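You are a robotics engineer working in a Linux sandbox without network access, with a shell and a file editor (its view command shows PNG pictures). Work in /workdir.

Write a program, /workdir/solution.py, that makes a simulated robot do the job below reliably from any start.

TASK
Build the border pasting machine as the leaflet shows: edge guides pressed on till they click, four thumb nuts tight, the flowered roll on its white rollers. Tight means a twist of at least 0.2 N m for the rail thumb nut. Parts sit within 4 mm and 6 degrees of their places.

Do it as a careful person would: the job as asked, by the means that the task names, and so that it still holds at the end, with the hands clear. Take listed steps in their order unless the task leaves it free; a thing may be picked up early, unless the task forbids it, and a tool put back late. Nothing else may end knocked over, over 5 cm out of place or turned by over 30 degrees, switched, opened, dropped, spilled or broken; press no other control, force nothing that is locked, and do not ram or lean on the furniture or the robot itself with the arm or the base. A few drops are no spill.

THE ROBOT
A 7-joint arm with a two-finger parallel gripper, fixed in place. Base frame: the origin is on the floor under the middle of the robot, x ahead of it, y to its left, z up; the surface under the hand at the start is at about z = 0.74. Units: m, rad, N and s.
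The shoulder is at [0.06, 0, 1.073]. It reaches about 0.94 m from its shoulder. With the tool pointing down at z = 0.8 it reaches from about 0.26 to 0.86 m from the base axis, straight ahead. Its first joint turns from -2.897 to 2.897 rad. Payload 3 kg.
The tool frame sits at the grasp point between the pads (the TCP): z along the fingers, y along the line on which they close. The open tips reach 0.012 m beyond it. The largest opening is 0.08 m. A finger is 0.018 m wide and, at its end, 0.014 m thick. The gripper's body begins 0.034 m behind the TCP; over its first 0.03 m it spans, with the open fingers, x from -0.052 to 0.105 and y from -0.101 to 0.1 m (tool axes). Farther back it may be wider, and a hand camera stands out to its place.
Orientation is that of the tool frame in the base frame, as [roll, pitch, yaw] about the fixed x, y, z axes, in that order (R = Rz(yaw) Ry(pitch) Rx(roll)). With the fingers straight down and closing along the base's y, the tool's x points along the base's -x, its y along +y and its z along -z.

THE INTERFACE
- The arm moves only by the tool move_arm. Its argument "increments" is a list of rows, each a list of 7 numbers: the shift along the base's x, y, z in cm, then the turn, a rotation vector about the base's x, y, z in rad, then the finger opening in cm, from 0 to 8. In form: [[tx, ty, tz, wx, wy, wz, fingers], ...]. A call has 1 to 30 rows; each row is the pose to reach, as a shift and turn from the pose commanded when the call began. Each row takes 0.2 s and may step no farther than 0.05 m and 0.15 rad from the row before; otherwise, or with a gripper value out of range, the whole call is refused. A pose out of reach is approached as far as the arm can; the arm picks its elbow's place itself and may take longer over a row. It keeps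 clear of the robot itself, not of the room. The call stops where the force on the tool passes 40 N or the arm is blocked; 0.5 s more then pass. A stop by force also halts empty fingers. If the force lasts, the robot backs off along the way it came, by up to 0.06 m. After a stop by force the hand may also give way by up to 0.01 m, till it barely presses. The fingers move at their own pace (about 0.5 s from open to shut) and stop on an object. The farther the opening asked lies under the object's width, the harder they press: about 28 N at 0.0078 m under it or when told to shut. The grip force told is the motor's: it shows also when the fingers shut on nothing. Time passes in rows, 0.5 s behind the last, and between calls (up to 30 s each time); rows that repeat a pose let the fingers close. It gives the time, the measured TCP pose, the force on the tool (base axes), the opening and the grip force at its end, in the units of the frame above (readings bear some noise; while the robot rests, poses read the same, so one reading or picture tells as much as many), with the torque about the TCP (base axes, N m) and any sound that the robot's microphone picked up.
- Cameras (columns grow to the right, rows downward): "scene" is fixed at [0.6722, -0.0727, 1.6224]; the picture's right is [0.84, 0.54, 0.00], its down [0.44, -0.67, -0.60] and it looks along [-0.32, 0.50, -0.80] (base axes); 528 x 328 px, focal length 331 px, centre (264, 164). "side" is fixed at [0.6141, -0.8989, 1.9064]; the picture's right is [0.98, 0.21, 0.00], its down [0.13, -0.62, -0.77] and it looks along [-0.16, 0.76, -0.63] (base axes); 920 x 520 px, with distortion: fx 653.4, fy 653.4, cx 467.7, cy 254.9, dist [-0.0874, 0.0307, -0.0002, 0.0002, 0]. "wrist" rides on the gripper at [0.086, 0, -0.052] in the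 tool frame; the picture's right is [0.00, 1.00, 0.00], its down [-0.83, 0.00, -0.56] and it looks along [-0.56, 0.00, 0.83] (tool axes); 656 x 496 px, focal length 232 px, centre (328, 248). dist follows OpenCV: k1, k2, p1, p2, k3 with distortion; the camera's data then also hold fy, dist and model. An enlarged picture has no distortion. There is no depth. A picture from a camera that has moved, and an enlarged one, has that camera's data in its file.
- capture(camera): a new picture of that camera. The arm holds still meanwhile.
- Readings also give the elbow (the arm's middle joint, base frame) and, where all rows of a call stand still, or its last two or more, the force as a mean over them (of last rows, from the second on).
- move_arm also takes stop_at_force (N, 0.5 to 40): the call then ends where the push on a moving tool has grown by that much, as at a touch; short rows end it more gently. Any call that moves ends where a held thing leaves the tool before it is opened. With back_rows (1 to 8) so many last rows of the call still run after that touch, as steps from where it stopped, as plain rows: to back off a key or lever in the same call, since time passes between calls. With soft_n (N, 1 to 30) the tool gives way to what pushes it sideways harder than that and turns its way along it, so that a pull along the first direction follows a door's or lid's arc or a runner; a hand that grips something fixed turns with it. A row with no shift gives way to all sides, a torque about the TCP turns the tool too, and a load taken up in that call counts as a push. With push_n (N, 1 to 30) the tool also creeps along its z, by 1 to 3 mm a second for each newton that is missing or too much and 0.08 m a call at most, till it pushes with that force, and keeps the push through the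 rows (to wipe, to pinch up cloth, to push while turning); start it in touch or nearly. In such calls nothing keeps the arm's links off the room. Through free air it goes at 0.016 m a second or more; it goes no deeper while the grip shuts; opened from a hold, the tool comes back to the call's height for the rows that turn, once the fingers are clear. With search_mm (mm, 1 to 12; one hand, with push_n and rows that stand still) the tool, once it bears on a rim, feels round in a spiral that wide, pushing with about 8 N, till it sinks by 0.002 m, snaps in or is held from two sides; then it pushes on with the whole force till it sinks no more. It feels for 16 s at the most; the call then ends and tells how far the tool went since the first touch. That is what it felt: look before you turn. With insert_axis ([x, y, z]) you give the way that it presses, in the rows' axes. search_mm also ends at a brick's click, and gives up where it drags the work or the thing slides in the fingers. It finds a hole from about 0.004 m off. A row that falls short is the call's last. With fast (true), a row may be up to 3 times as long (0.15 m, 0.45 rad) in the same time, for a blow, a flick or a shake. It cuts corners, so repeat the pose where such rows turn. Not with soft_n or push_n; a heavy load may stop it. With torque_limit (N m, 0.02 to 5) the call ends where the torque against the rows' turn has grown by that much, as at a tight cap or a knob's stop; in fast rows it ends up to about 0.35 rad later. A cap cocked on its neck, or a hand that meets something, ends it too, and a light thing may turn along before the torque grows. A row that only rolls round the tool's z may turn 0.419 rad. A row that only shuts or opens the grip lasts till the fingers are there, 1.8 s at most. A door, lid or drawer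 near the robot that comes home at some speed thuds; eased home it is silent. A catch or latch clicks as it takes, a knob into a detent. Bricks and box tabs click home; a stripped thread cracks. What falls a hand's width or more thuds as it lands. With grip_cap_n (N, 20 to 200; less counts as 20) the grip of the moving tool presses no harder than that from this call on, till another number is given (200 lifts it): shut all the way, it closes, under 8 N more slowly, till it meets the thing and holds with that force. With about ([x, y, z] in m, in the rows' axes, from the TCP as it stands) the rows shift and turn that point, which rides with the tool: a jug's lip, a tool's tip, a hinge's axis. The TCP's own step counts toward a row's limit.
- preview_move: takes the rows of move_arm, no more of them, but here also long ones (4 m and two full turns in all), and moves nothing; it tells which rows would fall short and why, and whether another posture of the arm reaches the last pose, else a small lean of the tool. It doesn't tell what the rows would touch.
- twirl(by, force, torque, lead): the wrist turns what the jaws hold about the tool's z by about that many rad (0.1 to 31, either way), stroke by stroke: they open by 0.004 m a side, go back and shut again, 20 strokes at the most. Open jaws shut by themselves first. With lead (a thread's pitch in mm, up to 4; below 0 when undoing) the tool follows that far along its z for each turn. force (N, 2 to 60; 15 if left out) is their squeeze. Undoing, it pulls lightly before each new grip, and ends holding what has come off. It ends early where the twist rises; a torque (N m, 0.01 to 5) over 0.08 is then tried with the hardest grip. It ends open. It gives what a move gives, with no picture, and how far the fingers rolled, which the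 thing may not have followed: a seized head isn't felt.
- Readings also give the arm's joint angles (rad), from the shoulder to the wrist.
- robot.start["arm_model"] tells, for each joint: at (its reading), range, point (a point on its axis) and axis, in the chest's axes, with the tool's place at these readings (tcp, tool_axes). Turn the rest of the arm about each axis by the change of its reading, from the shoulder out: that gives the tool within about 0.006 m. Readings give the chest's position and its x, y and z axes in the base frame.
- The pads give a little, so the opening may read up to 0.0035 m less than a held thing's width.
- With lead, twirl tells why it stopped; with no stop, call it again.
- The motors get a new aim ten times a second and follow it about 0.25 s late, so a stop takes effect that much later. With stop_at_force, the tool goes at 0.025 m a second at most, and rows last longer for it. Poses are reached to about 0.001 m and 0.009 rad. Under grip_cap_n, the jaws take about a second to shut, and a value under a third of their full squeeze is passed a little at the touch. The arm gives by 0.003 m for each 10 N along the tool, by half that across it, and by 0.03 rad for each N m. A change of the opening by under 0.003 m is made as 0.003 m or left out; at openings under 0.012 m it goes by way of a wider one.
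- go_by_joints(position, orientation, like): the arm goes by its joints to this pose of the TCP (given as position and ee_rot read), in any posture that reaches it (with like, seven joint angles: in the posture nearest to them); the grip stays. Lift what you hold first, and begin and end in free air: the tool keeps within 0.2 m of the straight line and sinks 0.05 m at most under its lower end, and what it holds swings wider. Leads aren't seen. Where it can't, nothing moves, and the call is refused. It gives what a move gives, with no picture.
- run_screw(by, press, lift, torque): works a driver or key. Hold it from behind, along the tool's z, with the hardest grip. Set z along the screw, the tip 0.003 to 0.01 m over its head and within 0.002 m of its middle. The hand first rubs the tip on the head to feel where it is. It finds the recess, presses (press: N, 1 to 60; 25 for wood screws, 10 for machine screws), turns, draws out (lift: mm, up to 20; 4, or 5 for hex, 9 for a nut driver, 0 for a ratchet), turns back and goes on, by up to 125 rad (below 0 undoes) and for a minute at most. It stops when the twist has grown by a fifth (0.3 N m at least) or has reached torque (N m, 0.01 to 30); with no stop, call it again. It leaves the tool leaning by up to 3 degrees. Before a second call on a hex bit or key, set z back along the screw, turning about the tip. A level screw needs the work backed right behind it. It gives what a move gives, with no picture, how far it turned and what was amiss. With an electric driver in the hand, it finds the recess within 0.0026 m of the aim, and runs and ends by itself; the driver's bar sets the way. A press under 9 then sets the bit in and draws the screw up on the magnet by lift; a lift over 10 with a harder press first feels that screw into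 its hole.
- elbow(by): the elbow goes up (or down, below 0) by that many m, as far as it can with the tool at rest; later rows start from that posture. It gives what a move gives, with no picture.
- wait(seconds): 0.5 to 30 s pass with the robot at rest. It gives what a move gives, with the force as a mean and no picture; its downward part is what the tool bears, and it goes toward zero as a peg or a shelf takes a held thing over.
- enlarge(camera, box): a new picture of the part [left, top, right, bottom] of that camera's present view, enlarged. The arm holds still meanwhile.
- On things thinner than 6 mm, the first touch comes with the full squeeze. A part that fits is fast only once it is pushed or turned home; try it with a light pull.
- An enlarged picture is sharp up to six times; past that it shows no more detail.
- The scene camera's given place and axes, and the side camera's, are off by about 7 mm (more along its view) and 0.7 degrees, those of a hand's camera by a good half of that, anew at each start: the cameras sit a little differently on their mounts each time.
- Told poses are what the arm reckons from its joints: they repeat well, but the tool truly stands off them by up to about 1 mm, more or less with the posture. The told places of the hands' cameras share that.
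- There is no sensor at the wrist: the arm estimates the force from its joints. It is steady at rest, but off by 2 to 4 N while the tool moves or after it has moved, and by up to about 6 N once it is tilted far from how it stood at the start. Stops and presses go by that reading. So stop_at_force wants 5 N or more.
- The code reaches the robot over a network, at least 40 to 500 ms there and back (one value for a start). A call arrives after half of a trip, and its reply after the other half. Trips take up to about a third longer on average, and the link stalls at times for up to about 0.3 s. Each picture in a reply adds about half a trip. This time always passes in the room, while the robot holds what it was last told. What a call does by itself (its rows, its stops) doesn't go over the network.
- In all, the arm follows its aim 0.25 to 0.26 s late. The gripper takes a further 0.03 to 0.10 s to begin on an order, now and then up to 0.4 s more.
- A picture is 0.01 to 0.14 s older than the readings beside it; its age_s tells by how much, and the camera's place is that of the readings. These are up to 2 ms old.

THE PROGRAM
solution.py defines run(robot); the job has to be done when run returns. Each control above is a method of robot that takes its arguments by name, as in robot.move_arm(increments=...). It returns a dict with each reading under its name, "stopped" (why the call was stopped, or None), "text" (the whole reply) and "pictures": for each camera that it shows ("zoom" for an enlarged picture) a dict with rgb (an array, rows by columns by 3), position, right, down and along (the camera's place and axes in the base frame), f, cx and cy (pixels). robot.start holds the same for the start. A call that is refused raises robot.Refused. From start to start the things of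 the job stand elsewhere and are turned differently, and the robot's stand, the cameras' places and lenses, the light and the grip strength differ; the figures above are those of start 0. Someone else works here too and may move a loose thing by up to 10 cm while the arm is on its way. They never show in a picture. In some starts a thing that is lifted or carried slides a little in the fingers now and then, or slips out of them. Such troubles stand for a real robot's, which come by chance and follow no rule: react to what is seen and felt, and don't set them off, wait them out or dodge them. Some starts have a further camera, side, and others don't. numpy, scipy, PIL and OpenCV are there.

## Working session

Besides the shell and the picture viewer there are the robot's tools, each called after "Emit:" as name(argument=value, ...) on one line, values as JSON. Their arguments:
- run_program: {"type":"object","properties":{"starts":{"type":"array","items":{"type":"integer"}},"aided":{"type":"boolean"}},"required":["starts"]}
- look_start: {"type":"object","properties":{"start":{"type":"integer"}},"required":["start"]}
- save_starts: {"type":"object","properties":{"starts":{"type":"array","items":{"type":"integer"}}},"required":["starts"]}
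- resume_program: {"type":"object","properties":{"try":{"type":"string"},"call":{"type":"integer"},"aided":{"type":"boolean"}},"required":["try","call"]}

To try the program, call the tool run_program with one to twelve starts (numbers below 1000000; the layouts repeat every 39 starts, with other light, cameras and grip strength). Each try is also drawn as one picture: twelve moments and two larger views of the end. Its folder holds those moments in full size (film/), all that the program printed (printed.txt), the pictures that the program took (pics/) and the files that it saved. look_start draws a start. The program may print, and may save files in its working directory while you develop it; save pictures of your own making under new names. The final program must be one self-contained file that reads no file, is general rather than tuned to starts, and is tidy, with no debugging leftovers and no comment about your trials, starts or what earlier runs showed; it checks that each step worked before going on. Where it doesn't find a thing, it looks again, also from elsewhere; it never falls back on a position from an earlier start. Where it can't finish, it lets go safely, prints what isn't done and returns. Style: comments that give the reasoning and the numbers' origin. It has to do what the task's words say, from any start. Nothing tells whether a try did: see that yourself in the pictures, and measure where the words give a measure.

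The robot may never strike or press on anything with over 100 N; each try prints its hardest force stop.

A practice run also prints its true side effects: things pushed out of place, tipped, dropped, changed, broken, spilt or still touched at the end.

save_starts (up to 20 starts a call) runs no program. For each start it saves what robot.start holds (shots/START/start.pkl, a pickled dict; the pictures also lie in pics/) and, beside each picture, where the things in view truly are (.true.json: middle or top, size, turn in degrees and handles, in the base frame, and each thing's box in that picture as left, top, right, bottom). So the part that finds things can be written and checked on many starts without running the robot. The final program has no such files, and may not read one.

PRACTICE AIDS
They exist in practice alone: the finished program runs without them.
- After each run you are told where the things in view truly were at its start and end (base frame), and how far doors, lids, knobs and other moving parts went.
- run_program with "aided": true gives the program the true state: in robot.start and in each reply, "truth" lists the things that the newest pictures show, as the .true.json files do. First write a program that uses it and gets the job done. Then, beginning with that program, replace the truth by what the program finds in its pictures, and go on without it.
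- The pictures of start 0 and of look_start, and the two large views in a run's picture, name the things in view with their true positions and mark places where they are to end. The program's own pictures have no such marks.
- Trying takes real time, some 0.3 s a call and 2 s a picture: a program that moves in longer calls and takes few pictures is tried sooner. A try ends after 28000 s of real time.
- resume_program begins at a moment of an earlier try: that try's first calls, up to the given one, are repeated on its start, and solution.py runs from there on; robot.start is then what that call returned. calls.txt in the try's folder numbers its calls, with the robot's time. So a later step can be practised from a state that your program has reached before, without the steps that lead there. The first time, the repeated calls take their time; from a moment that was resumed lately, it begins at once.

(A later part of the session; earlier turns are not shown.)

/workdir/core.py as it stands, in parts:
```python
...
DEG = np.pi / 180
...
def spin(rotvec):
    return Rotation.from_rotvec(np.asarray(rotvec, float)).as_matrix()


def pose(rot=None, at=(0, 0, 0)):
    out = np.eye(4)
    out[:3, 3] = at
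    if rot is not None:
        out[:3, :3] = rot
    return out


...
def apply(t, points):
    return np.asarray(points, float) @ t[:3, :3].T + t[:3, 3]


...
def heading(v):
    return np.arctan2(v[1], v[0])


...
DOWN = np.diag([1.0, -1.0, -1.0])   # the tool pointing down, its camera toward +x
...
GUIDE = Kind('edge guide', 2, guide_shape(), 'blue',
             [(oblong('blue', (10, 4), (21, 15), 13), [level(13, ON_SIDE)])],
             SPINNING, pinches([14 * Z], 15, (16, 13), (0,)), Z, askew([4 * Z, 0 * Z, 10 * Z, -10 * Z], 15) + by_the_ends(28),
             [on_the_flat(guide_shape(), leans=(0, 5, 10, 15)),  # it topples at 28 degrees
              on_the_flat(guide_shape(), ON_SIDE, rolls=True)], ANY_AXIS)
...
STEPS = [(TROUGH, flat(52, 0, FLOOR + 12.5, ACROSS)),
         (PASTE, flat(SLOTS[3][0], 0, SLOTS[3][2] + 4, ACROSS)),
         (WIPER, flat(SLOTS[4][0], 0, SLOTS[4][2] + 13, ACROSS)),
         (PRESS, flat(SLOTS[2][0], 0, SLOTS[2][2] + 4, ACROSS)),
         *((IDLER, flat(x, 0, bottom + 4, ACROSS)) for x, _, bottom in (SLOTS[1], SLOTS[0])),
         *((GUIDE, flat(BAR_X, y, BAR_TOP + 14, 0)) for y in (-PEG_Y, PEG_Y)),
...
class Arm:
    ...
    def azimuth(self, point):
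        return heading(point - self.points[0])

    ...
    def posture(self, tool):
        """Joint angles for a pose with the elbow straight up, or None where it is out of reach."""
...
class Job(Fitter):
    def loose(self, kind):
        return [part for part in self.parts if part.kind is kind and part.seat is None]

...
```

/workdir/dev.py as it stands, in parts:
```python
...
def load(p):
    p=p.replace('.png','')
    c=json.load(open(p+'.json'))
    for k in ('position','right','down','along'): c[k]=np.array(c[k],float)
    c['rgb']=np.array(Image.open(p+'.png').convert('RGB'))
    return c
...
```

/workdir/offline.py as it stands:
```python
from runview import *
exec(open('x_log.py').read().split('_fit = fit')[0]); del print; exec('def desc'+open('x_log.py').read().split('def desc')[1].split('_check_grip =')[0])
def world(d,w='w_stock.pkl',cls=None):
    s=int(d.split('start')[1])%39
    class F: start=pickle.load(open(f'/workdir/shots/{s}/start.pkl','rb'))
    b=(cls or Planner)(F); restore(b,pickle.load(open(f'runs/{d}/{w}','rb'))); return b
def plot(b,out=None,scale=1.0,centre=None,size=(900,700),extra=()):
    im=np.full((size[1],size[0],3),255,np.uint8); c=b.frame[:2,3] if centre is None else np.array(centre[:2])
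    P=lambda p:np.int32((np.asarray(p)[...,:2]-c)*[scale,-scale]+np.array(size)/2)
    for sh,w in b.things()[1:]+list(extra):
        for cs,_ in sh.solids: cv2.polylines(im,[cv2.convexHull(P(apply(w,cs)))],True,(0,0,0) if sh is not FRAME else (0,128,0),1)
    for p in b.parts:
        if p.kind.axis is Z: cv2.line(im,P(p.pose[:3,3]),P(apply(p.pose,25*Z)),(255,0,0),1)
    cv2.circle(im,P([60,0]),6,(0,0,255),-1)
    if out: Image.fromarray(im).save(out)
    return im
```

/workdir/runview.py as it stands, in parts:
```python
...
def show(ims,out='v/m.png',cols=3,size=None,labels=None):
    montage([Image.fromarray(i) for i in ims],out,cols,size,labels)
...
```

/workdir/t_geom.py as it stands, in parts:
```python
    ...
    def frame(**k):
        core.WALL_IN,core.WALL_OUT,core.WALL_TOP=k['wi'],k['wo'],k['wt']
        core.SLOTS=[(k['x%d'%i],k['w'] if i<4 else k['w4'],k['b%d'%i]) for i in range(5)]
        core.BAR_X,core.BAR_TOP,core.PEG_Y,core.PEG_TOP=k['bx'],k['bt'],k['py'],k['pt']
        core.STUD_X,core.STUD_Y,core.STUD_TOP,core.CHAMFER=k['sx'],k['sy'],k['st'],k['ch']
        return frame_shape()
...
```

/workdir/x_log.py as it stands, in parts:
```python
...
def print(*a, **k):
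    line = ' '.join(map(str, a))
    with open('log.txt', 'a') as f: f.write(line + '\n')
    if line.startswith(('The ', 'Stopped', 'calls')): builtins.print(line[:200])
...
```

```bash
cd /workdir && python - <<'E'
from offline import *
b=world('025_start1','w_11.pkl',Job); arm=b.arm
print(np.round(np.array(pickle.load(open('shots/1/start.pkl','rb'))['arm_model']['range']),3).tolist()); print(arm.points.round(0))
for z in (760,800,840,870,910):
  out=[]
  for lean in (0,5,10,20,30,45,60):
    best=0
    for r in range(700,1000,2):
        t=pose(spin(Y*-lean*DEG)@spin(Z*np.pi)@DOWN, arm.points[0]*[1,1,0]+[r,0,z])
        if arm.posture(t) is not None: best=r
    out.append(best)
  print(z,out)
for k,s in STEPS[10:14]: print(np.linalg.norm((apply(b.frame,s[:3,3])-arm.points[0])[:2]).round())
for p in b.parts:
    if p.seat is None: print(p.kind.name,p.pose[:3,3].round(),p.pose[:3,2].round(2),np.linalg.norm((p.pose[:3,3]-arm.points[0])[:2]).round())
ims=[]
for s,w in [(2,7),(3,7),(7,7),(9,6)]:
    b=world(f'025_start{s}',f'w_{w}.pkl',Job)
    for p in b.loose(GUIDE): print(s,p.pose[:3,3].round(),p.pose[:3,2].round(2),np.linalg.norm((p.pose[:3,3]-b.arm.points[0])[:2]).round(), 'az',b.arm.azimuth(p.pose[:3,3])/DEG, 'axis',heading(p.pose[:3,2])/DEG)
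    ims.append(plot(b,None,0.9,b.frame[:2,3]+[-120,110],(640,520)))
show(ims,cols=2)
E
```

```text
[[-2.862, 2.862], [-1.728, 1.728], [-2.862, 2.862], [0.105, 3.037], [-2.862, 2.862], [-0.576, 3.124], [-3.648, 2.077]]
[[  60.   -0. 1073.]
 [  60.   -0. 1073.]
 [   6.  -56. 1379.]
 [  61.    2. 1400.]
 [ 306.  258. 1229.]
 [ 306.  258. 1229.]
 [ 367.  322. 1122.]]
760 [796, 814, 828, 854, 874, 888, 880]
800 [802, 818, 834, 862, 884, 900, 896]
840 [804, 822, 838, 866, 890, 910, 910]
870 [804, 822, 838, 868, 894, 916, 918]
910 [804, 822, 838, 870, 896, 922, 928]
682.0
819.0
667.0
806.0
flowered roll [372. 762. 774.] [-0. -0.  1.] 823.0
thumb nut [696. 138. 755.] [-0. -0.  1.] 651.0
thumb nut [559. 241. 747.] [-0. -0.  1.] 555.0
thumb nut [604. 199. 751.] [-0.47 -0.51  0.72] 580.0
2 [350. 724. 756.] [ 0.81 -0.59 -0.02] 780.0 az 68.19299523689808 axis -36.0588819990648
3 [325. 795. 754.] [ 0.23  0.97 -0.01] 838.0 az 71.53604794881923 axis 76.60993198446968
7 [403. 791. 749.] [ 0.8  -0.61 -0.  ] 862.0 az 66.54016757786022 axis -37.32488984340384
9 [237. 468. 748.] [-0.58 -0.82 -0.  ] 501.0 az 69.27183445347212 axis -125.1500485174905
9 [194. 807. 756.] [-0.96  0.27 -0.02] 818.0 az 80.59215383268898 axis 164.365529145991
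```

View /workdir/v/m.png

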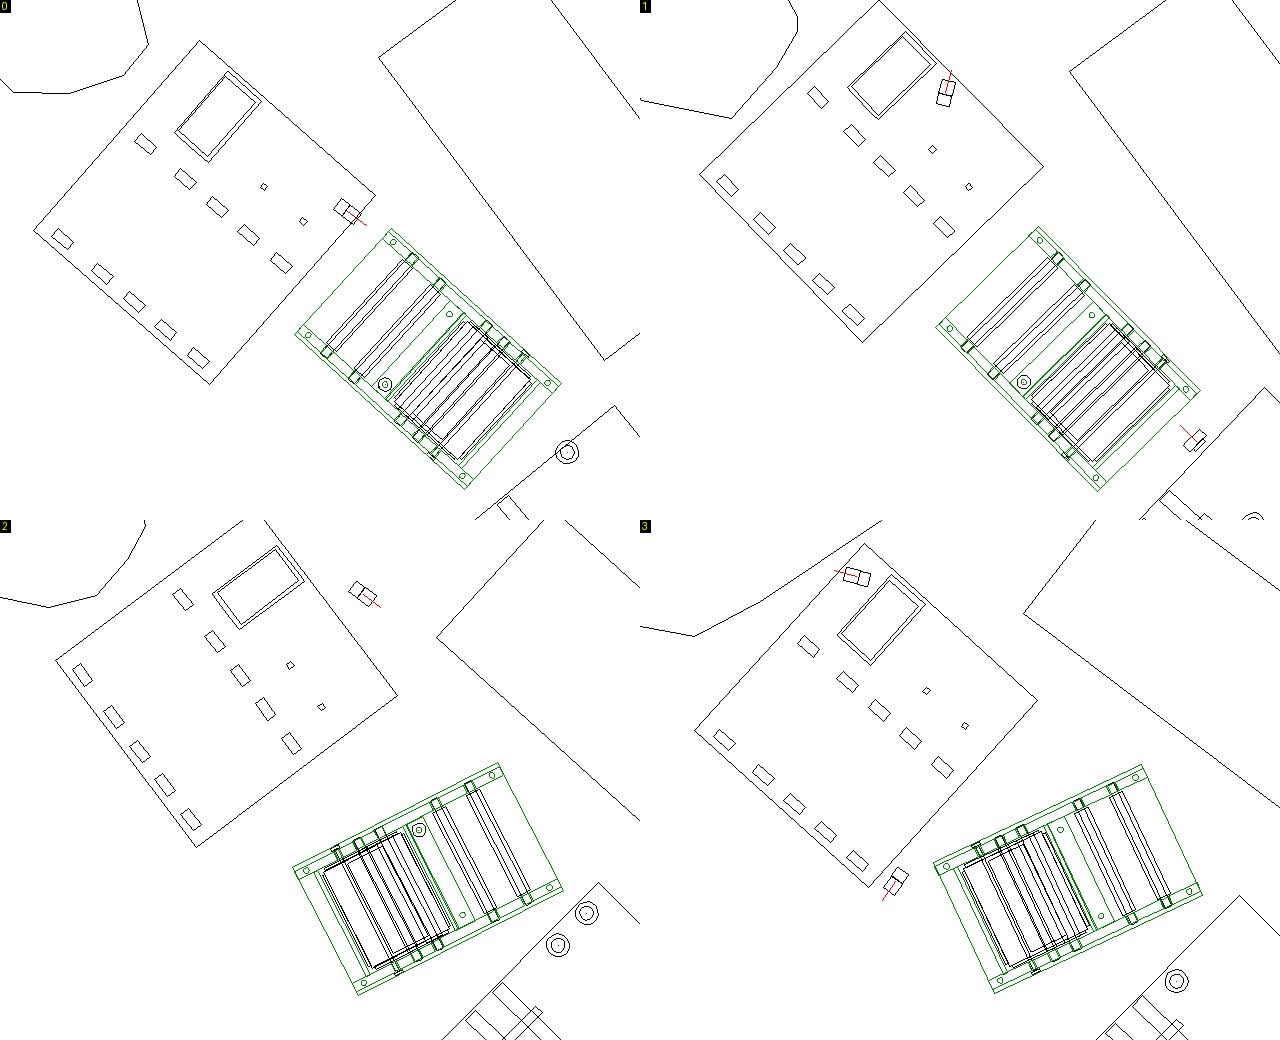

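```bash
cd /workdir; wc -l src/*.py
```

```text
   99 src/00_head.py
  145 src/10_shapes.py
  133 src/15_kit.py
   37 src/18_colour.py
  170 src/20_vision.py
   74 src/25_search.py
  198 src/28_kinds.py
  153 src/30_arm.py
   87 src/35_camera.py
  130 src/40_bench.py
  210 src/45_stock.py
  148 src/50_plan.py
  163 src/60_handle.py
  231 src/70_job.py
 1978 total
```

```bash
cd /workdir; cat src/00_head.py src/10_shapes.py src/15_kit.py
```

```text
"""Builds the border pasting machine in the order of its leaflet.

Lengths are in mm and angles in rad; they are converted where the robot is called.
A pose is a 4 x 4 matrix from a thing's own axes to the base frame.
"""
import functools
import itertools

import cv2
import numpy as np
from scipy import ndimage
from scipy.optimize import least_squares
from scipy.spatial import ConvexHull
from scipy.spatial.transform import Rotation

X, Y, Z = np.eye(3)
DEG = np.pi / 180
BENCH = 740.0  # the bench's height, as given


class Trouble(Exception):
    """A step didn't work out."""


class Mislaid(Trouble):
    """A part isn't where it was thought to be."""

    def __init__(self, part, what):
        super().__init__(f'the {part.kind.name} {what}')
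        self.part = part


# ---------------------------------------------------------------- poses

def unit(v):
    v = np.asarray(v, float)
    return v / np.maximum(np.linalg.norm(v, axis=-1, keepdims=True), 1e-12)


def spin(rotvec):
    return Rotation.from_rotvec(np.asarray(rotvec, float)).as_matrix()


def pose(rot=None, at=(0, 0, 0)):
    out = np.eye(4)
    out[:3, 3] = at
    if rot is not None:
        out[:3, :3] = rot
    return out


def flat(x, y, z, yaw):
    return pose(spin(Z * yaw), (x, y, z))


def inv(t):
    return pose(t[:3, :3].T, -t[:3, :3].T @ t[:3, 3])


def apply(t, points):
    return np.asarray(points, float) @ t[:3, :3].T + t[:3, 3]


def shifted(t, by):
    return pose(t[:3, :3], t[:3, 3] + by)


def nudged(t, step):
    """The pose after a shift step[:3] and a turn step[3:] about its own origin, in base axes."""
    return pose(spin(step[3:]) @ t[:3, :3], t[:3, 3] + step[:3])


def difference(a, b):
    """The step that takes pose b to pose a."""
    return np.r_[a[:3, 3] - b[:3, 3], Rotation.from_matrix(a[:3, :3] @ b[:3, :3].T).as_rotvec()]


def heading(v):
    return np.arctan2(v[1], v[0])


def toward(yaw):
    return np.array([np.cos(yaw), np.sin(yaw), 0.0])


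def wrap(angle):
    return (angle + np.pi) % (2 * np.pi) - np.pi


def angle_between(a, b):
    return np.arccos(np.clip(unit(a) @ unit(b), -1, 1))


def swing(a, b):
    """The shortest turn that takes direction a to direction b."""
    axis = np.cross(a, b)
    if np.linalg.norm(axis) < 1e-9:
        axis = np.cross(a, X if abs(a[0]) < 0.9 else Y)
    return spin(unit(axis) * angle_between(a, b))


# ---------------------------------------------------------------- shapes

class Shape:
    """A rigid thing: the edges that pictures show of it, and convex solids that hide and block."""

    def __init__(self, spacing=2.0, keen=True):
        self.spacing = spacing
        self.keen = keen                  # blunt edges show only as a part of the outline
        self.edges = np.zeros((0, 4, 3))  # point, tangent and the normals of the two faces
        self.rods = []                    # cylinders, whose outline depends on the eye's place
        self.solids = []                  # corners and face planes
        self.bounds = np.zeros((0, 2, 3))  # the box round each solid

    def solid(self, corners):
        corners = np.asarray(corners, float)
        planes = ConvexHull(corners).equations
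        _, first = np.unique(planes.round(3) + 0.0, axis=0, return_index=True)
        self.solids.append((corners, planes[first]))
        self.bounds = np.concatenate([self.bounds, [[corners.min(0), corners.max(0)]]])
        return self

    def block(self, xs, ys, zs):
        return self.solid(list(itertools.product(xs, ys, zs)))

    def stations(self, a, b):
        count = max(1, round(np.linalg.norm(b - a) / self.spacing))
        return a + np.outer((np.arange(count) + 0.5) / count, b - a)

    def add_edges(self, points, tangent, face_a, face_b):
        rows = np.stack(np.broadcast_arrays(points, tangent, face_a, face_b), axis=1)
        self.edges = np.concatenate([self.edges, rows])

    def line(self, a, b, face_a, face_b):
        a, b = np.asarray(a, float), np.asarray(b, float)
        self.add_edges(self.stations(a, b), unit(b - a), face_a, face_b)

    def prism(self, outline, ends, axes=(X, Y, Z), closed=True):
        """Edges of an anticlockwise outline in the first two axes, drawn out along the third."""
        u, v, w = axes
        ring = np.array([p * u + q * v for p, q in outline])
        count = len(ring)
        steps = np.roll(ring, -1, axis=0) - ring
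        normals = unit(np.cross(steps, np.cross(u, v)))
        for i in range(count if closed else count - 1):
            for end, side in zip(ends, (-w, w)):
                self.line(ring[i] + end * w, ring[i] + steps[i] + end * w, normals[i], side)
            if (closed or i) and normals[i] @ normals[i - 1] < 0.8:  # gentler bends show no edge
                self.line(ring[i] + ends[0] * w, ring[i] + ends[1] * w, normals[i - 1], normals[i])
        return self

    def box(self, xs, ys, zs):
        self.prism([(xs[0], ys[0]), (xs[1], ys[0]), (xs[1], ys[1]), (xs[0], ys[1])], zs)
        return self.block(xs, ys, zs)

    @staticmethod
    def spokes(axis, count):
        turns = np.arange(count) * 2 * np.pi / count
        first = np.cross(axis, Y)
        return np.outer(np.cos(turns), first) + np.outer(np.sin(turns), np.cross(axis, first))

    def circle(self, centre, axis, radius, face_a, face_b):
        """A round edge; its faces' normals are given as (outward, along the axis)."""
        out = self.spokes(axis, max(16, round(2 * np.pi * radius / self.spacing)))
        self.add_edges(centre + radius * out, np.cross(axis, out),
                       face_a[0] * out + face_a[1] * axis, face_b[0] * out + face_b[1] * axis)
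        return self

    def mouth(self, centre, facing, radius):
        return self.circle(np.asarray(centre, float), facing, radius, (0, 1), (0, 1))

    def turned(self, profile, axis=Z, at=(0, 0, 0)):
        """A convex body of revolution from its (radius, station) profile."""
        profile, at = np.asarray(profile, float), np.asarray(at, float)
        steps = np.diff(profile, axis=0)
        faces = [(0, -1), *unit(np.c_[steps[:, 1], -steps[:, 0]]), (0, 1)]
        for i, (radius, station) in enumerate(profile):
            self.circle(at + station * axis, axis, radius, faces[i], faces[i + 1])
            if i and radius == profile[i - 1, 0]:
                middles = self.stations(at + profile[i - 1, 1] * axis, at + station * axis)
                self.rods.append((middles, axis, radius))
        widest = profile[profile[:, 0] == profile[:, 0].max()]
        ends = [(widest[0, 0], (widest[0, 1] + profile[0, 1]) / 2),
                (widest[0, 0], (widest[-1, 1] + profile[-1, 1]) / 2)]
        return self.solid(np.vstack([at + s * axis + r * self.spokes(axis, 16) for r, s in ends]))

    def outline(self, eye):
        """Points, tangents and outward directions (zero within the outline) of the edges that
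        face an eye, all in the shape's own axes."""
        points, tangents, face_a, face_b = self.edges.transpose(1, 0, 2)
        front_a = ((eye - points) * face_a).sum(1) > 0
        front_b = ((eye - points) * face_b).sum(1) > 0
        outward = (face_a + face_b) * (front_a != front_b)[:, None]
        found = [np.stack([points, tangents, outward], axis=1)[(front_a != front_b) | (front_a & self.keen)]]
        for middles, axis, radius in self.rods:
            across = eye - middles[0]
            across = across - axis * (across @ axis)
            if np.linalg.norm(across) > 1.2 * radius:
                for sign in (-1, 1):
                    out = spin(sign * axis * np.arccos(radius / np.linalg.norm(across))) @ unit(across)
                    found.append(np.stack(np.broadcast_arrays(middles + radius * out, axis, out), 1))
        return np.concatenate(found).transpose(1, 0, 2)

    def hides(self, eye, points, grow):
        """Which points lie behind the solids, grown by so much, as seen from the eye."""
        hidden = np.zeros(len(points), bool)
        rays = points - eye
        for _, planes in self.solids:
            room = grow - planes[:, :3] @ eye - planes[:, 3]
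            rate = rays @ planes[:, :3].T
            cut = room / np.where(np.abs(rate) < 1e-9, 1e-9, rate)
            enter = np.where(rate < 0, cut, 0).max(1)
            hidden |= enter < np.where(rate < 0, 1, cut).min(1).clip(max=1)
        return hidden

    def distance(self, points, most):
        """How far points lie outside the solids (too little near corners), up to `most`."""
        found, points = np.full(len(points), float(most)), np.ascontiguousarray(points.T)
        low, high = self.bounds[:, 0] - most, self.bounds[:, 1] + most
        near = np.flatnonzero(np.all((points > low.min(0)[:, None]) & (points < high.max(0)[:, None]), axis=0))
        if len(near):
            points = points[:, near]
            for i in np.flatnonzero(np.all((low < points.max(1)) & (high > points.min(1)), axis=1)):
                planes = self.solids[i][1]
                found[near] = np.minimum(found[near], (planes[:, :3] @ points + planes[:, 3:]).max(0))
        return found

    def skin(self, spacing):
        """Points on the solids' faces, about so far apart, and their corners."""
        points = []
        for corners, _ in self.solids:
            for a, b, c in corners[ConvexHull(corners).simplices]:
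                count = int(2 * max(np.linalg.norm([b - a, c - a, c - b], axis=1)) / spacing) + 2
                u, v = np.array(np.triu_indices(count)) / (count - 1)
                points.append(a + np.outer(v - u, b - a) + np.outer(u, c - a))
        points = np.vstack([corners for corners, _ in self.solids] + points)
        return points[np.unique((points / spacing).round(), axis=0, return_index=True)[1]]


def rounded(half_x, half_y, radius):
    """Anticlockwise outline of a rectangle with round corners."""
    return [((half_x - radius) * sx + radius * np.cos(a), (half_y - radius) * sy + radius * np.sin(a))
            for k, (sx, sy) in enumerate([(1, 1), (-1, 1), (-1, -1), (1, -1)])
            for a in (k + np.linspace(0, 1, 5)) * np.pi / 2]


# ---------------------------------------------------------------- the kit
# All sizes were measured on the parts, in close pictures from several sides.

WALL_IN, WALL_OUT, WALL_TOP, HALF_LENGTH, FLOOR = 65.0, 75.0, 75.0, 128.0, 10.0
SLOTS = [(-88.0, 9.0, 46.0), (-46.0, 9.0, 46.0), (23.5, 9.0, 59.0),  # middle, width, bottom
         (50.0, 9.0, 39.0), (76.0, 5.0, 45.0)]
BAR_X, BAR_TOP, PEG_Y, PEG_TOP = -16.0, 48.0, 53.0, 58.0
STUD_X, STUD_Y, STUD_TOP = 116.0, 70.0, 99.0
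RIBS, RIB_TOP, CHAMFER = [(-5.0, -1.0), (105.0, 110.0)], 18.0, 2.0
BOARD_TOP = 8.0


def frame_shape():
    """Origin on the bench under its middle, x toward the trough's end."""
    shape = Shape(3.0)
    comb = [(HALF_LENGTH, FLOOR), (HALF_LENGTH, WALL_TOP)]
    for x, width, bottom in reversed(SLOTS):
        near, far = x + width / 2, x - width / 2
        comb += [(near + CHAMFER, WALL_TOP), (near, WALL_TOP - CHAMFER), (near, bottom),
                 (far, bottom), (far, WALL_TOP - CHAMFER), (far - CHAMFER, WALL_TOP)]
    comb += [(-HALF_LENGTH, WALL_TOP), (-HALF_LENGTH, FLOOR)]
    teeth = [-HALF_LENGTH, *[x + s * w / 2 for x, w, _ in SLOTS for s in (-1, 1)], HALF_LENGTH]
    for side in (-1, 1):
        ys = sorted([side * WALL_IN, side * WALL_OUT])
        shape.prism(comb, ys, (X, Z, Y), closed=False)
        for a, b in zip(teeth[::2], teeth[1::2]):
            shape.solid([(x, y, z) for y in ys for x, z in [
                (a, FLOOR), (b, FLOOR), (a, WALL_TOP - CHAMFER), (b, WALL_TOP - CHAMFER),
                (a + CHAMFER, WALL_TOP), (b - CHAMFER, WALL_TOP)]])
        for x, width, bottom in SLOTS:
            shape.block((x - width / 2 - 1, x + width / 2 + 1), ys, (FLOOR, bottom))
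        shape.turned([(3, BAR_TOP), (3, PEG_TOP - 0.7), (2.3, PEG_TOP)], Z, (BAR_X, side * PEG_Y, 0))
        for end in (-1, 1):
            shape.turned([(3, WALL_TOP), (3, STUD_TOP - 1.2), (2, STUD_TOP)], Z,
                         (end * STUD_X, side * STUD_Y, 0))
    inside = (-WALL_IN, WALL_IN)
    shape.block((-HALF_LENGTH, HALF_LENGTH), (-80, 80), (0, FLOOR))
    shape.block((BAR_X - 10, BAR_X + 10), inside, (BAR_TOP - 8, BAR_TOP))
    for side in (-1, 1):
        for x, z in ((BAR_X + 10 * side, BAR_TOP), (HALF_LENGTH * side, FLOOR)):
            shape.line((x, -WALL_IN, z), (x, WALL_IN, z), Z, X * side)
    for xs in RIBS:
        shape.block(xs, inside, (FLOOR, RIB_TOP))
    return shape


def barrel(radius, half, chamfer=1.0):
    return [(radius - chamfer, -half), (radius, chamfer - half),
            (radius, half - chamfer), (radius - chamfer, half)]


def roller_shape(radius, half, collar=None):
    shape = Shape(1.5).turned(barrel(radius, half), X).turned(barrel(4, 76, 0.7), X)
    return shape.turned(barrel(6, collar), X) if collar else shape


def roll_shape():
    shape = Shape().turned([(25, -45), (25, 45)], X)
    for x in (-42.3, -35.8, 35.8, 42.3):  # the edges of its dark bands
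        shape.circle(x * X, X, 25, (1, 0), (1, 0))
    return shape.mouth(45 * X, X, 8.9).mouth(-45 * X, -X, 8.9)


def wiper_shape():
    shape = Shape(1.5).box((-76.3, 76.3), (-1.9, 1.9), (-13, 13))
    return shape.box((76.3, 79.3), (-5, 5), (-13, 13)).box((-79.3, -76.3), (-5, 5), (-13, 13))


def rail_shape():
    shape = Shape(1.0).box((-HALF_LENGTH, HALF_LENGTH), (-8, 8), (-4, 4))
    for x, up in itertools.product((-STUD_X, STUD_X), (-1, 1)):
        shape.mouth((x, 0, 4 * up), Z * up, 4.0)
    return shape


def trough_shape():
    """x along its long side, z toward its open top. Only its rim shows well, and that, being
    bevelled, a little small."""
    shape = Shape(keen=False)
    for ring, side in [(rounded(62.6, 50.6, 7.4), -1), (rounded(59.95, 47.95, 4.75), 1)]:
        ring = np.c_[ring, np.full(len(ring), 12.3)]
        for a, b in zip(ring, np.roll(ring, -1, axis=0)):
            shape.line(a, b, Z, side * unit(np.cross(Z, b - a)))
    shape.block((-60, 60), (-48, 48), (-12.5, -9.5))
    for side in (-1, 1):
        shape.block((-57, 57), (48 * side, 51 * side), (-12.5, 12.5))
        shape.block((60 * side, 63 * side), (-45, 45), (-12.5, 12.5))
    return shape


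def guide_shape():
    """z from the end with the hole to the shut, chamfered end; a groove runs round it."""
    shape = Shape(0.6).turned([(7.5, -14), (7.5, -3)])
    return shape.turned([(5.5, -3), (7.5, -1), (7.5, 12), (5.5, 14)]).mouth(-14 * Z, -Z, 3.4)


def nut_shape():
    """z from the hub, which goes down, to the top of the fluted head."""
    shape = Shape(0.6).turned([(7.7, -7), (7.7, -3)]).turned([(12.75, -3), (12.75, 7)])
    return shape.mouth(7 * Z, Z, 3.3).mouth(-7 * Z, -Z, 3.3)


def sheet(corners):
    """A flat thing of which pictures show the outline only; corners anticlockwise from its face."""
    shape, corners = Shape(4.0), np.array(corners, float)
    face = unit(np.cross(corners[1] - corners[0], corners[2] - corners[1]))
    for a, b in zip(corners, np.roll(corners, -1, axis=0)):
        shape.line(a, b, face, 0.01 * unit(np.cross(b - a, face)) - face)
    return shape


def board_shape(rests):
    """A parts board with its rests: (x, y, half width, half length, top)."""
    shape = sheet([(130 * x, 140 * y, BOARD_TOP) for x, y in [(1, 1), (-1, 1), (-1, -1), (1, -1)]])
    for x, y, half_x, half_y, top in [(0, 0, 130, 140, BOARD_TOP), *rests]:
        shape.block((x - half_x, x + half_x), (y - half_y, y + half_y), (0, top))
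    return shape


def leaflet_shape():
    """It leans back along y, on a prop."""
    face = [(-210, -96.5, 0), (210, -96.5, 0), (210, 96.5, 265), (-210, 96.5, 265)]
    return sheet(face).solid([*face, (-210, 96.5, 0), (210, 96.5, 0)])


FRAME, LEAFLET = frame_shape(), leaflet_shape()
CRADLES = [(-99, 40), (-40.5, 28), (7, 26), (53.5, 26), (101.5, 22)]  # x and top; y is -56 +- 70
ROLLER_BOARD = board_shape([(x, y, 11.5, 5.5, top) for x, top in CRADLES for y in (-126, 14)]
                           + [(-60, 89, 22, 40, 16), (31, 65, 3, 3, 18), (89, 65, 3, 3, 18)])
RAIL_BOARD = board_shape([(x, -45, 5, 38, 16) for x in (-78, 78)])
BENCH_SLAB = Shape().block((-2000, 2000), (-2000, 2000), (0, BENCH))
```

```bash
cd /workdir; cat src/18_colour.py src/20_vision.py src/25_search.py
```

```text
# ---------------------------------------------------------------- colours

BENCH_RGB = np.array([112.0, 128.0, 122.0])  # the bench's paint; pictures are balanced to it


def ramp(value, none, full):
    return np.clip((value - none) / (full - none), 0, 1)


def colour_likeness(rgb, colour):
    """How much each pixel looks like a colour (0..1). Ratios to green don't depend on the light;
    each ramp runs from a value of the surroundings to one of the thing itself."""
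    r, g, b = (rgb[..., i] + 4 for i in range(3))  # the 4 keeps dark grain out of the ratios
    red, blue = r / g, b / g
    warm = ramp(red, 1.0, 1.08) * ramp(red, 1.75, 1.5)
    if colour == 'green':
        return ramp(red, 0.8, 0.68) * ramp(blue, 0.97, 0.9)
    if colour == 'red':
        return ramp(red, 1.7, 2.2) * ramp(blue, 1.2, 1.0)
    if colour == 'blue':
        return ramp(blue, 1.15, 1.4) * ramp(red, 0.95, 0.78)
    if colour == 'yellow':
        return warm * ramp(blue, 0.56, 0.4)
    if colour == 'brass':
        return warm * ramp(blue, 0.62, 0.45)
    if colour == 'tan':
        return warm * ramp(blue, 0.85, 0.78)
    if colour == 'black':
        return ramp(g, 85, 60) * ramp(blue, 0.75, 0.9) * ramp(red, 0.65, 0.8) * ramp(red, 1.2, 1.05)
    if colour == 'bench':
        off = np.abs(np.array([red, blue]).T - BENCH_RGB[::2] / BENCH_RGB[1]).T
        return np.float32(ramp(off.max(0), 0.065, 0.04) * ramp(g, 60, 80))
    if colour == 'cloth':
        return ramp(g, 135, 155) * ramp(red, 0.92, 0.96) * ramp(blue, 0.8, 0.88)
    return ramp(g, 90, 130) * ramp(red, 0.89, 0.95) * ramp(red, 1.15, 1.08) * ramp(blue, 0.74, 0.82)


# ---------------------------------------------------------------- pictures

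class View:
    """A picture with its camera's pose (x right, y down, z along the view)."""

    def __init__(self, picture, balance=(1, 1, 1)):
        axes = np.column_stack([picture['right'], picture['down'], picture['along']])
        self.told = pose(Rotation.from_matrix(axes).as_matrix(), np.asarray(picture['position']) * 1000)
        self.camera = self.told
        self.f, self.centre = picture['f'], np.array([picture['cx'], picture['cy']])
        self.rgb = cv2.GaussianBlur(picture['rgb'].astype(np.float32), (0, 0), 0.8)
        self.size = np.array(self.rgb.shape[1::-1])
        self.screens = []  # (shape, pose) of the hand, which hides what lies behind it
        self.tint(balance)

    def tint(self, gain):
        """Balance the colours, and undo the camera's own exposure where it shows enough bench."""
        self.rgb *= np.float32(gain)
        rgb = self.rgb[::4, ::4] + 1
        bench = np.all(np.abs(rgb / rgb[..., 1:2] - BENCH_RGB / BENCH_RGB[1]) < 0.05, axis=2)
        if bench.mean() > 0.1:
            self.rgb *= np.float32(np.clip(BENCH_RGB[1] / np.median(rgb[bench][:, 1]), 0.75, 1.4))
        self.maps = {}

    @property
    def eye(self):
        return self.camera[:3, 3]

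    def depth(self, points):
        return (points - self.eye) @ self.camera[:3, 2]

    def project(self, points):
        local = apply(inv(self.camera), points)
        return self.centre + self.f * local[..., :2] / np.maximum(local[..., 2:], 1.0)

    def shows(self, points, border=0):
        pixels = self.project(points)
        return np.all((pixels > border) & (pixels < self.size - border), axis=-1)

    def ray(self, pixels):
        pixels = (np.asarray(pixels, float) - self.centre) / self.f
        return unit(np.concatenate([pixels, np.ones_like(pixels[..., :1])], -1) @ self.camera[:3, :3].T)

    def at_height(self, pixels, z):
        rays = self.ray(pixels)
        return self.eye + rays * (z - self.eye[2]) / np.minimum(rays[..., 2:], -1e-3)

    @staticmethod
    def sample(image, pixels, outside=0):
        grid = (pixels - 0.5).astype(np.float32)  # a pixel's middle lies at its index plus a half
        return cv2.remap(image, grid[..., 0], grid[..., 1], cv2.INTER_LINEAR,
                         borderValue=(outside,) * 3)

    def likeness(self, colour):
        if colour not in self.maps:
            self.maps[colour] = colour_likeness(self.rgb, colour)
        return self.maps[colour]

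    def uncovered(self, others=()):
        """For each pixel, whether it shows the bench's level past the hand and these things."""
        if others or 'uncovered' not in self.maps:
            pixels = np.dstack(np.meshgrid(*(np.arange(2, side, 4) for side in self.size)))
            points = self.at_height(pixels, BENCH + 14).reshape(-1, 3)
            hidden = self.ray(pixels)[..., 2].ravel() > -0.3  # too shallow to tell a place
            for shape, where in [*self.screens, *others]:
                hidden |= shape.hides(apply(inv(where), self.eye), apply(inv(where), points),
                                      9.0 if shape is LEAFLET else 1.5)  # its place is known least well
            self.maps['uncovered'] = cv2.resize(np.float32(~hidden).reshape(pixels.shape[:2]), tuple(self.size))
        return self.maps['uncovered']


class Edges:
    """The edges of a posed shape in one view, with the picture's contrast across each of them."""

    STEPS = np.arange(-14, 15)

    def __init__(self, view, shape, colour, where, reach, others):
        eye = apply(inv(where), view.eye)
        points, tangents, outward = shape.outline(eye)
        world = apply(where, points)
        tangents, outward = tangents @ where[:3, :3].T, outward @ where[:3, :3].T
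        pixels = view.project(world)
        along = (view.project(world + 0.1 * tangents) - pixels) * 10
        # One sample in every five pixels: closer ones tell nothing new.
        walked = np.cumsum(np.minimum(np.linalg.norm(along, axis=1) * shape.spacing / 5, 1))
        keep = np.flatnonzero((np.diff(walked // 1, prepend=-1) > 0) & view.shows(world, 4))
        keep = keep[~shape.hides(eye, points[keep], -0.2)]
        for other, its_pose in [*view.screens, *others]:
            back = inv(its_pose)
            keep = keep[~other.hides(apply(back, view.eye), apply(back, world[keep]), 0.3)]
        self.count = len(keep)
        if not self.count:
            return
        self.world, pixels, along = world[keep], pixels[keep], unit(along[keep])
        across = along[:, ::-1] * (1, -1)
        # Pixels moved across the edge for each mm that the point moves along the base axes.
        pull = np.stack([((view.project(self.world + 0.1 * axis) - pixels) * across).sum(1) * 10
                         for axis in (X, Y, Z)], axis=1)
        side = (pull * outward[keep]).sum(1)
        flip = np.where(side < 0, -1, 1)[:, None]
        across, self.pull = across * flip, pull * flip
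        self.rim = np.abs(side) > 1e-6
        self.scale = np.linalg.norm(self.pull, axis=1)
        self.pixels, self.across = pixels, across
        self.stride = np.maximum(self.scale * reach / 12, 0.5)
        offsets = self.stride[:, None] * self.STEPS
        track = pixels[:, None] + offsets[..., None] * across[:, None]
        track = np.clip(track, 2.5, view.size - 2.5)
        profile = sum(view.sample(view.rgb, track + k * along[:, None]) for k in (-1.5, 0, 1.5)) / 3
        self.contrast = np.linalg.norm(np.gradient(profile, axis=1), axis=2)
        self.contrast /= np.minimum(self.stride, 1.5)[:, None]
        self.strength = self.contrast ** 2 / (1 + self.contrast / 12)  # keen edges mustn't outshout
        # An outline has the thing's colour on its inner side, and seldom on its outer side.
        gap = (np.maximum(self.stride, 3)[:, None] * across)[:, None]
        self.inner, outer = (view.sample(view.likeness(colour), track + k * gap) for k in (-1, 1))
        self.strength *= np.where(self.rim[:, None], (0.1 + self.inner) * (1.3 - outer), 0.6)

    def match(self, moved, spread):
        """Offsets (px) and weights of the edges near where the samples now lie."""
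        offsets = self.stride[:, None] * self.STEPS
        width = np.maximum(spread * self.scale, 1.2)
        near = np.exp(-0.5 * ((offsets - moved[:, None]) / width[:, None]) ** 2)
        peak = self.strength >= ndimage.maximum_filter1d(self.strength, 3, axis=1)
        best = np.clip((self.strength * peak * near).argmax(1), 1, len(self.STEPS) - 2)
        rows = np.arange(self.count)
        left, top, right = (self.contrast[rows, best + k] for k in (-1, 0, 1))
        vertex = np.clip(0.5 * (right - left) / np.maximum(2 * top - left - right, 1e-3), -1, 1)
        found = (self.strength * peak * near)[rows, best]
        return offsets[rows, best] + vertex * self.stride, found / (found + 4), width


def fit(shape, colour, where, views, reach=4.0, shift=30.0, turn=1.0, others=(), prior=None,
        axes=np.eye(3), slack=0.7):
    """The pose at which the shape's edges lie on the pictures' edges, and how well they do (0..1).

    The search narrows from `reach` mm. `shift` and `turn` tell how far, along and about the
    `axes`, the pose is believed to lie from `prior` (from `where` if there is none). Each view
    may be off by `slack` on its own, as the arm truly stands off its told poses."""
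    prior = where if prior is None else prior
    both = np.kron(np.eye(2), axes)
    belief = np.eye(6 + 3 * len(views)) / slack ** 2
    belief[:6, :6] = both / np.r_[np.ones(3) * shift, np.ones(3) * turn] ** 2 @ both.T
    offs = np.zeros((len(views), 3))
    for span in [reach * k for k in (1, 0.7, 0.45, 0.25) if reach * k > 1] + [1.0, 0.6]:
        seen = []
        for view, off, own in zip(views, offs, np.eye(len(views))):
            edges = Edges(view, shape, colour, shifted(where, off), span, others)
            if edges.count:
                seen.append((edges, np.c_[edges.pull, np.cross(edges.world - where[:3, 3], edges.pull),
                                          np.kron(own, edges.pull)]))
        if not seen:
            return where, 0.0
        step, stray = np.zeros(len(belief)), np.r_[difference(where, prior), offs.ravel()]
        for spread in span * np.array([0.7, 0.5, 0.35, 0.25]):
            normal, push = belief.copy(), -belief @ stray
            for edges, slope in seen:
                offset, weight, width = edges.match(slope @ step, spread)
                weight = weight / (width ** 2 + (offset - slope @ step) ** 2)
                normal += slope.T @ (slope * weight[:, None])
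                push += slope.T @ (offset * weight)
            step = np.linalg.solve(normal, push)
        where, offs = nudged(where, step[:6]), offs + step[6:].reshape(-1, 3)
    hits = []
    for edges, slope in seen:
        offset, weight, width = edges.match(slope @ step, 0.35)
        hits.append(weight * (np.abs(offset - slope @ step) < width))
    hits = np.concatenate(hits)
    return where, float(hits.sum() / (len(hits) + 10))  # a few samples alone prove little


# ---------------------------------------------------------------- searching by colour

def patch(xs, ys, z, spacing=4.0):
    """Points that fill a level rectangle."""
    axes = [np.linspace(a, b, int((b - a) / spacing) + 1) for a, b in (xs, ys)]
    return np.array([(x, y, z) for x, y in itertools.product(*axes)])


def border(half_x, half_y, z):
    return np.vstack([patch((-half_x, half_x), (y, y), z) for y in (-half_y, half_y)]
                     + [patch((x, x), (-half_y, half_y), z) for x in (-half_x, half_x)])


class Pattern:
    """Points (x, y, height over the bench) at which a thing shows its colour, and points round it
    at which it doesn't. It looks the same again after a turn by `period`."""

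    def __init__(self, colour, inside, outside, period=np.pi, cell=2.0):
        self.colour, self.period, self.cell = colour, period, cell
        self.points = np.vstack([inside, outside])
        self.weights = np.r_[np.full(len(inside), 1 / len(inside)), np.full(len(outside), -1 / len(outside))]

    def search(self, views, area, half, least):
        """(score, pose on the bench) of the places that match, the best first. The area is a
        rectangle with these half sides round a pose."""
        reach = np.linalg.norm(self.points[:, :2], axis=1).max()
        rim = int(reach / self.cell) + 2
        grid = level_grid(area, np.array(half) + rim * self.cell, self.cell)
        layers = {z: mosaic(views, self.colour, grid, BENCH + z) for z in np.unique(self.points[:, 2])}
        best, best_yaw = np.full(grid.shape[:2], -1.0), np.zeros(grid.shape[:2])
        turns = int(self.period / min(0.4, 2.5 * self.cell / reach)) + 1
        for yaw in np.arange(turns) * self.period / turns:
            cells = (self.points @ spin(Z * yaw).T / self.cell).round().astype(int) + rim
            score = 0
            for z, layer in layers.items():
                kernel, level = np.zeros((2 * rim + 1,) * 2, np.float32), self.points[:, 2] == z
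                np.add.at(kernel, (cells[level, 1], cells[level, 0]), self.weights[level])
                score = score + cv2.filter2D(layer, -1, kernel)
            best_yaw[score > best] = yaw + heading(area[:3, 0])
            best = np.maximum(best, score)
        inner = np.s_[rim:-rim, rim:-rim]
        best, best_yaw, grid = best[inner], best_yaw[inner], grid[inner]
        peaks = np.argwhere((best > least) & (best == ndimage.maximum_filter(best, 9)))
        found = [(best[i, j], flat(*grid[i, j], BENCH, best_yaw[i, j])) for i, j in peaks]
        return sorted(found, key=lambda sighting: -sighting[0])


def level_grid(area, half, cell):
    steps = np.dstack(np.meshgrid(*(np.arange(-side, side + cell, cell) for side in half)))
    return area[:2, 3] + steps @ spin(Z * heading(area[:3, 0]))[:2, :2].T


def mosaic(views, colour, grid, z):
    """A colour's likeness on a level grid: the mean of the views that show each point, in which
    near and steep ones count most."""
    points = np.dstack([grid, np.full(grid.shape[:2], z)])
    total, weights = 0, 1e-4
    for view in views:
        pixels = view.project(points)
        weight = view.sample(view.uncovered(), pixels) * (400 / np.linalg.norm(points - view.eye, axis=2)) ** 3
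        total, weights = total + weight * view.sample(view.likeness(colour), pixels), weights + weight
    return (total / weights).astype(np.float32)


FRAME_PATTERN = Pattern(
    'green', np.vstack([patch((-120, 120), (-70, 70), 10, 20), *(patch((-122, 122), (y, y), 68) for y in (-70, 70))]),
    np.vstack([border(145, 97, 0), border(145, 97, 68)]), cell=5.0)
LEAFLET_PATTERN = Pattern(
    'white', np.vstack([patch((-200, 200), (y, y), z) for y, z in [(-88, 12), (-38, 80), (13, 150)]]),
    np.vstack([patch((-200, 200), (-112, -112), 0),
               *([(x, y, z)] * 15 for x in (-225, 225) for y, z in [(-88, 12), (-38, 80), (13, 150)])]),
    period=2 * np.pi, cell=6.0)
```

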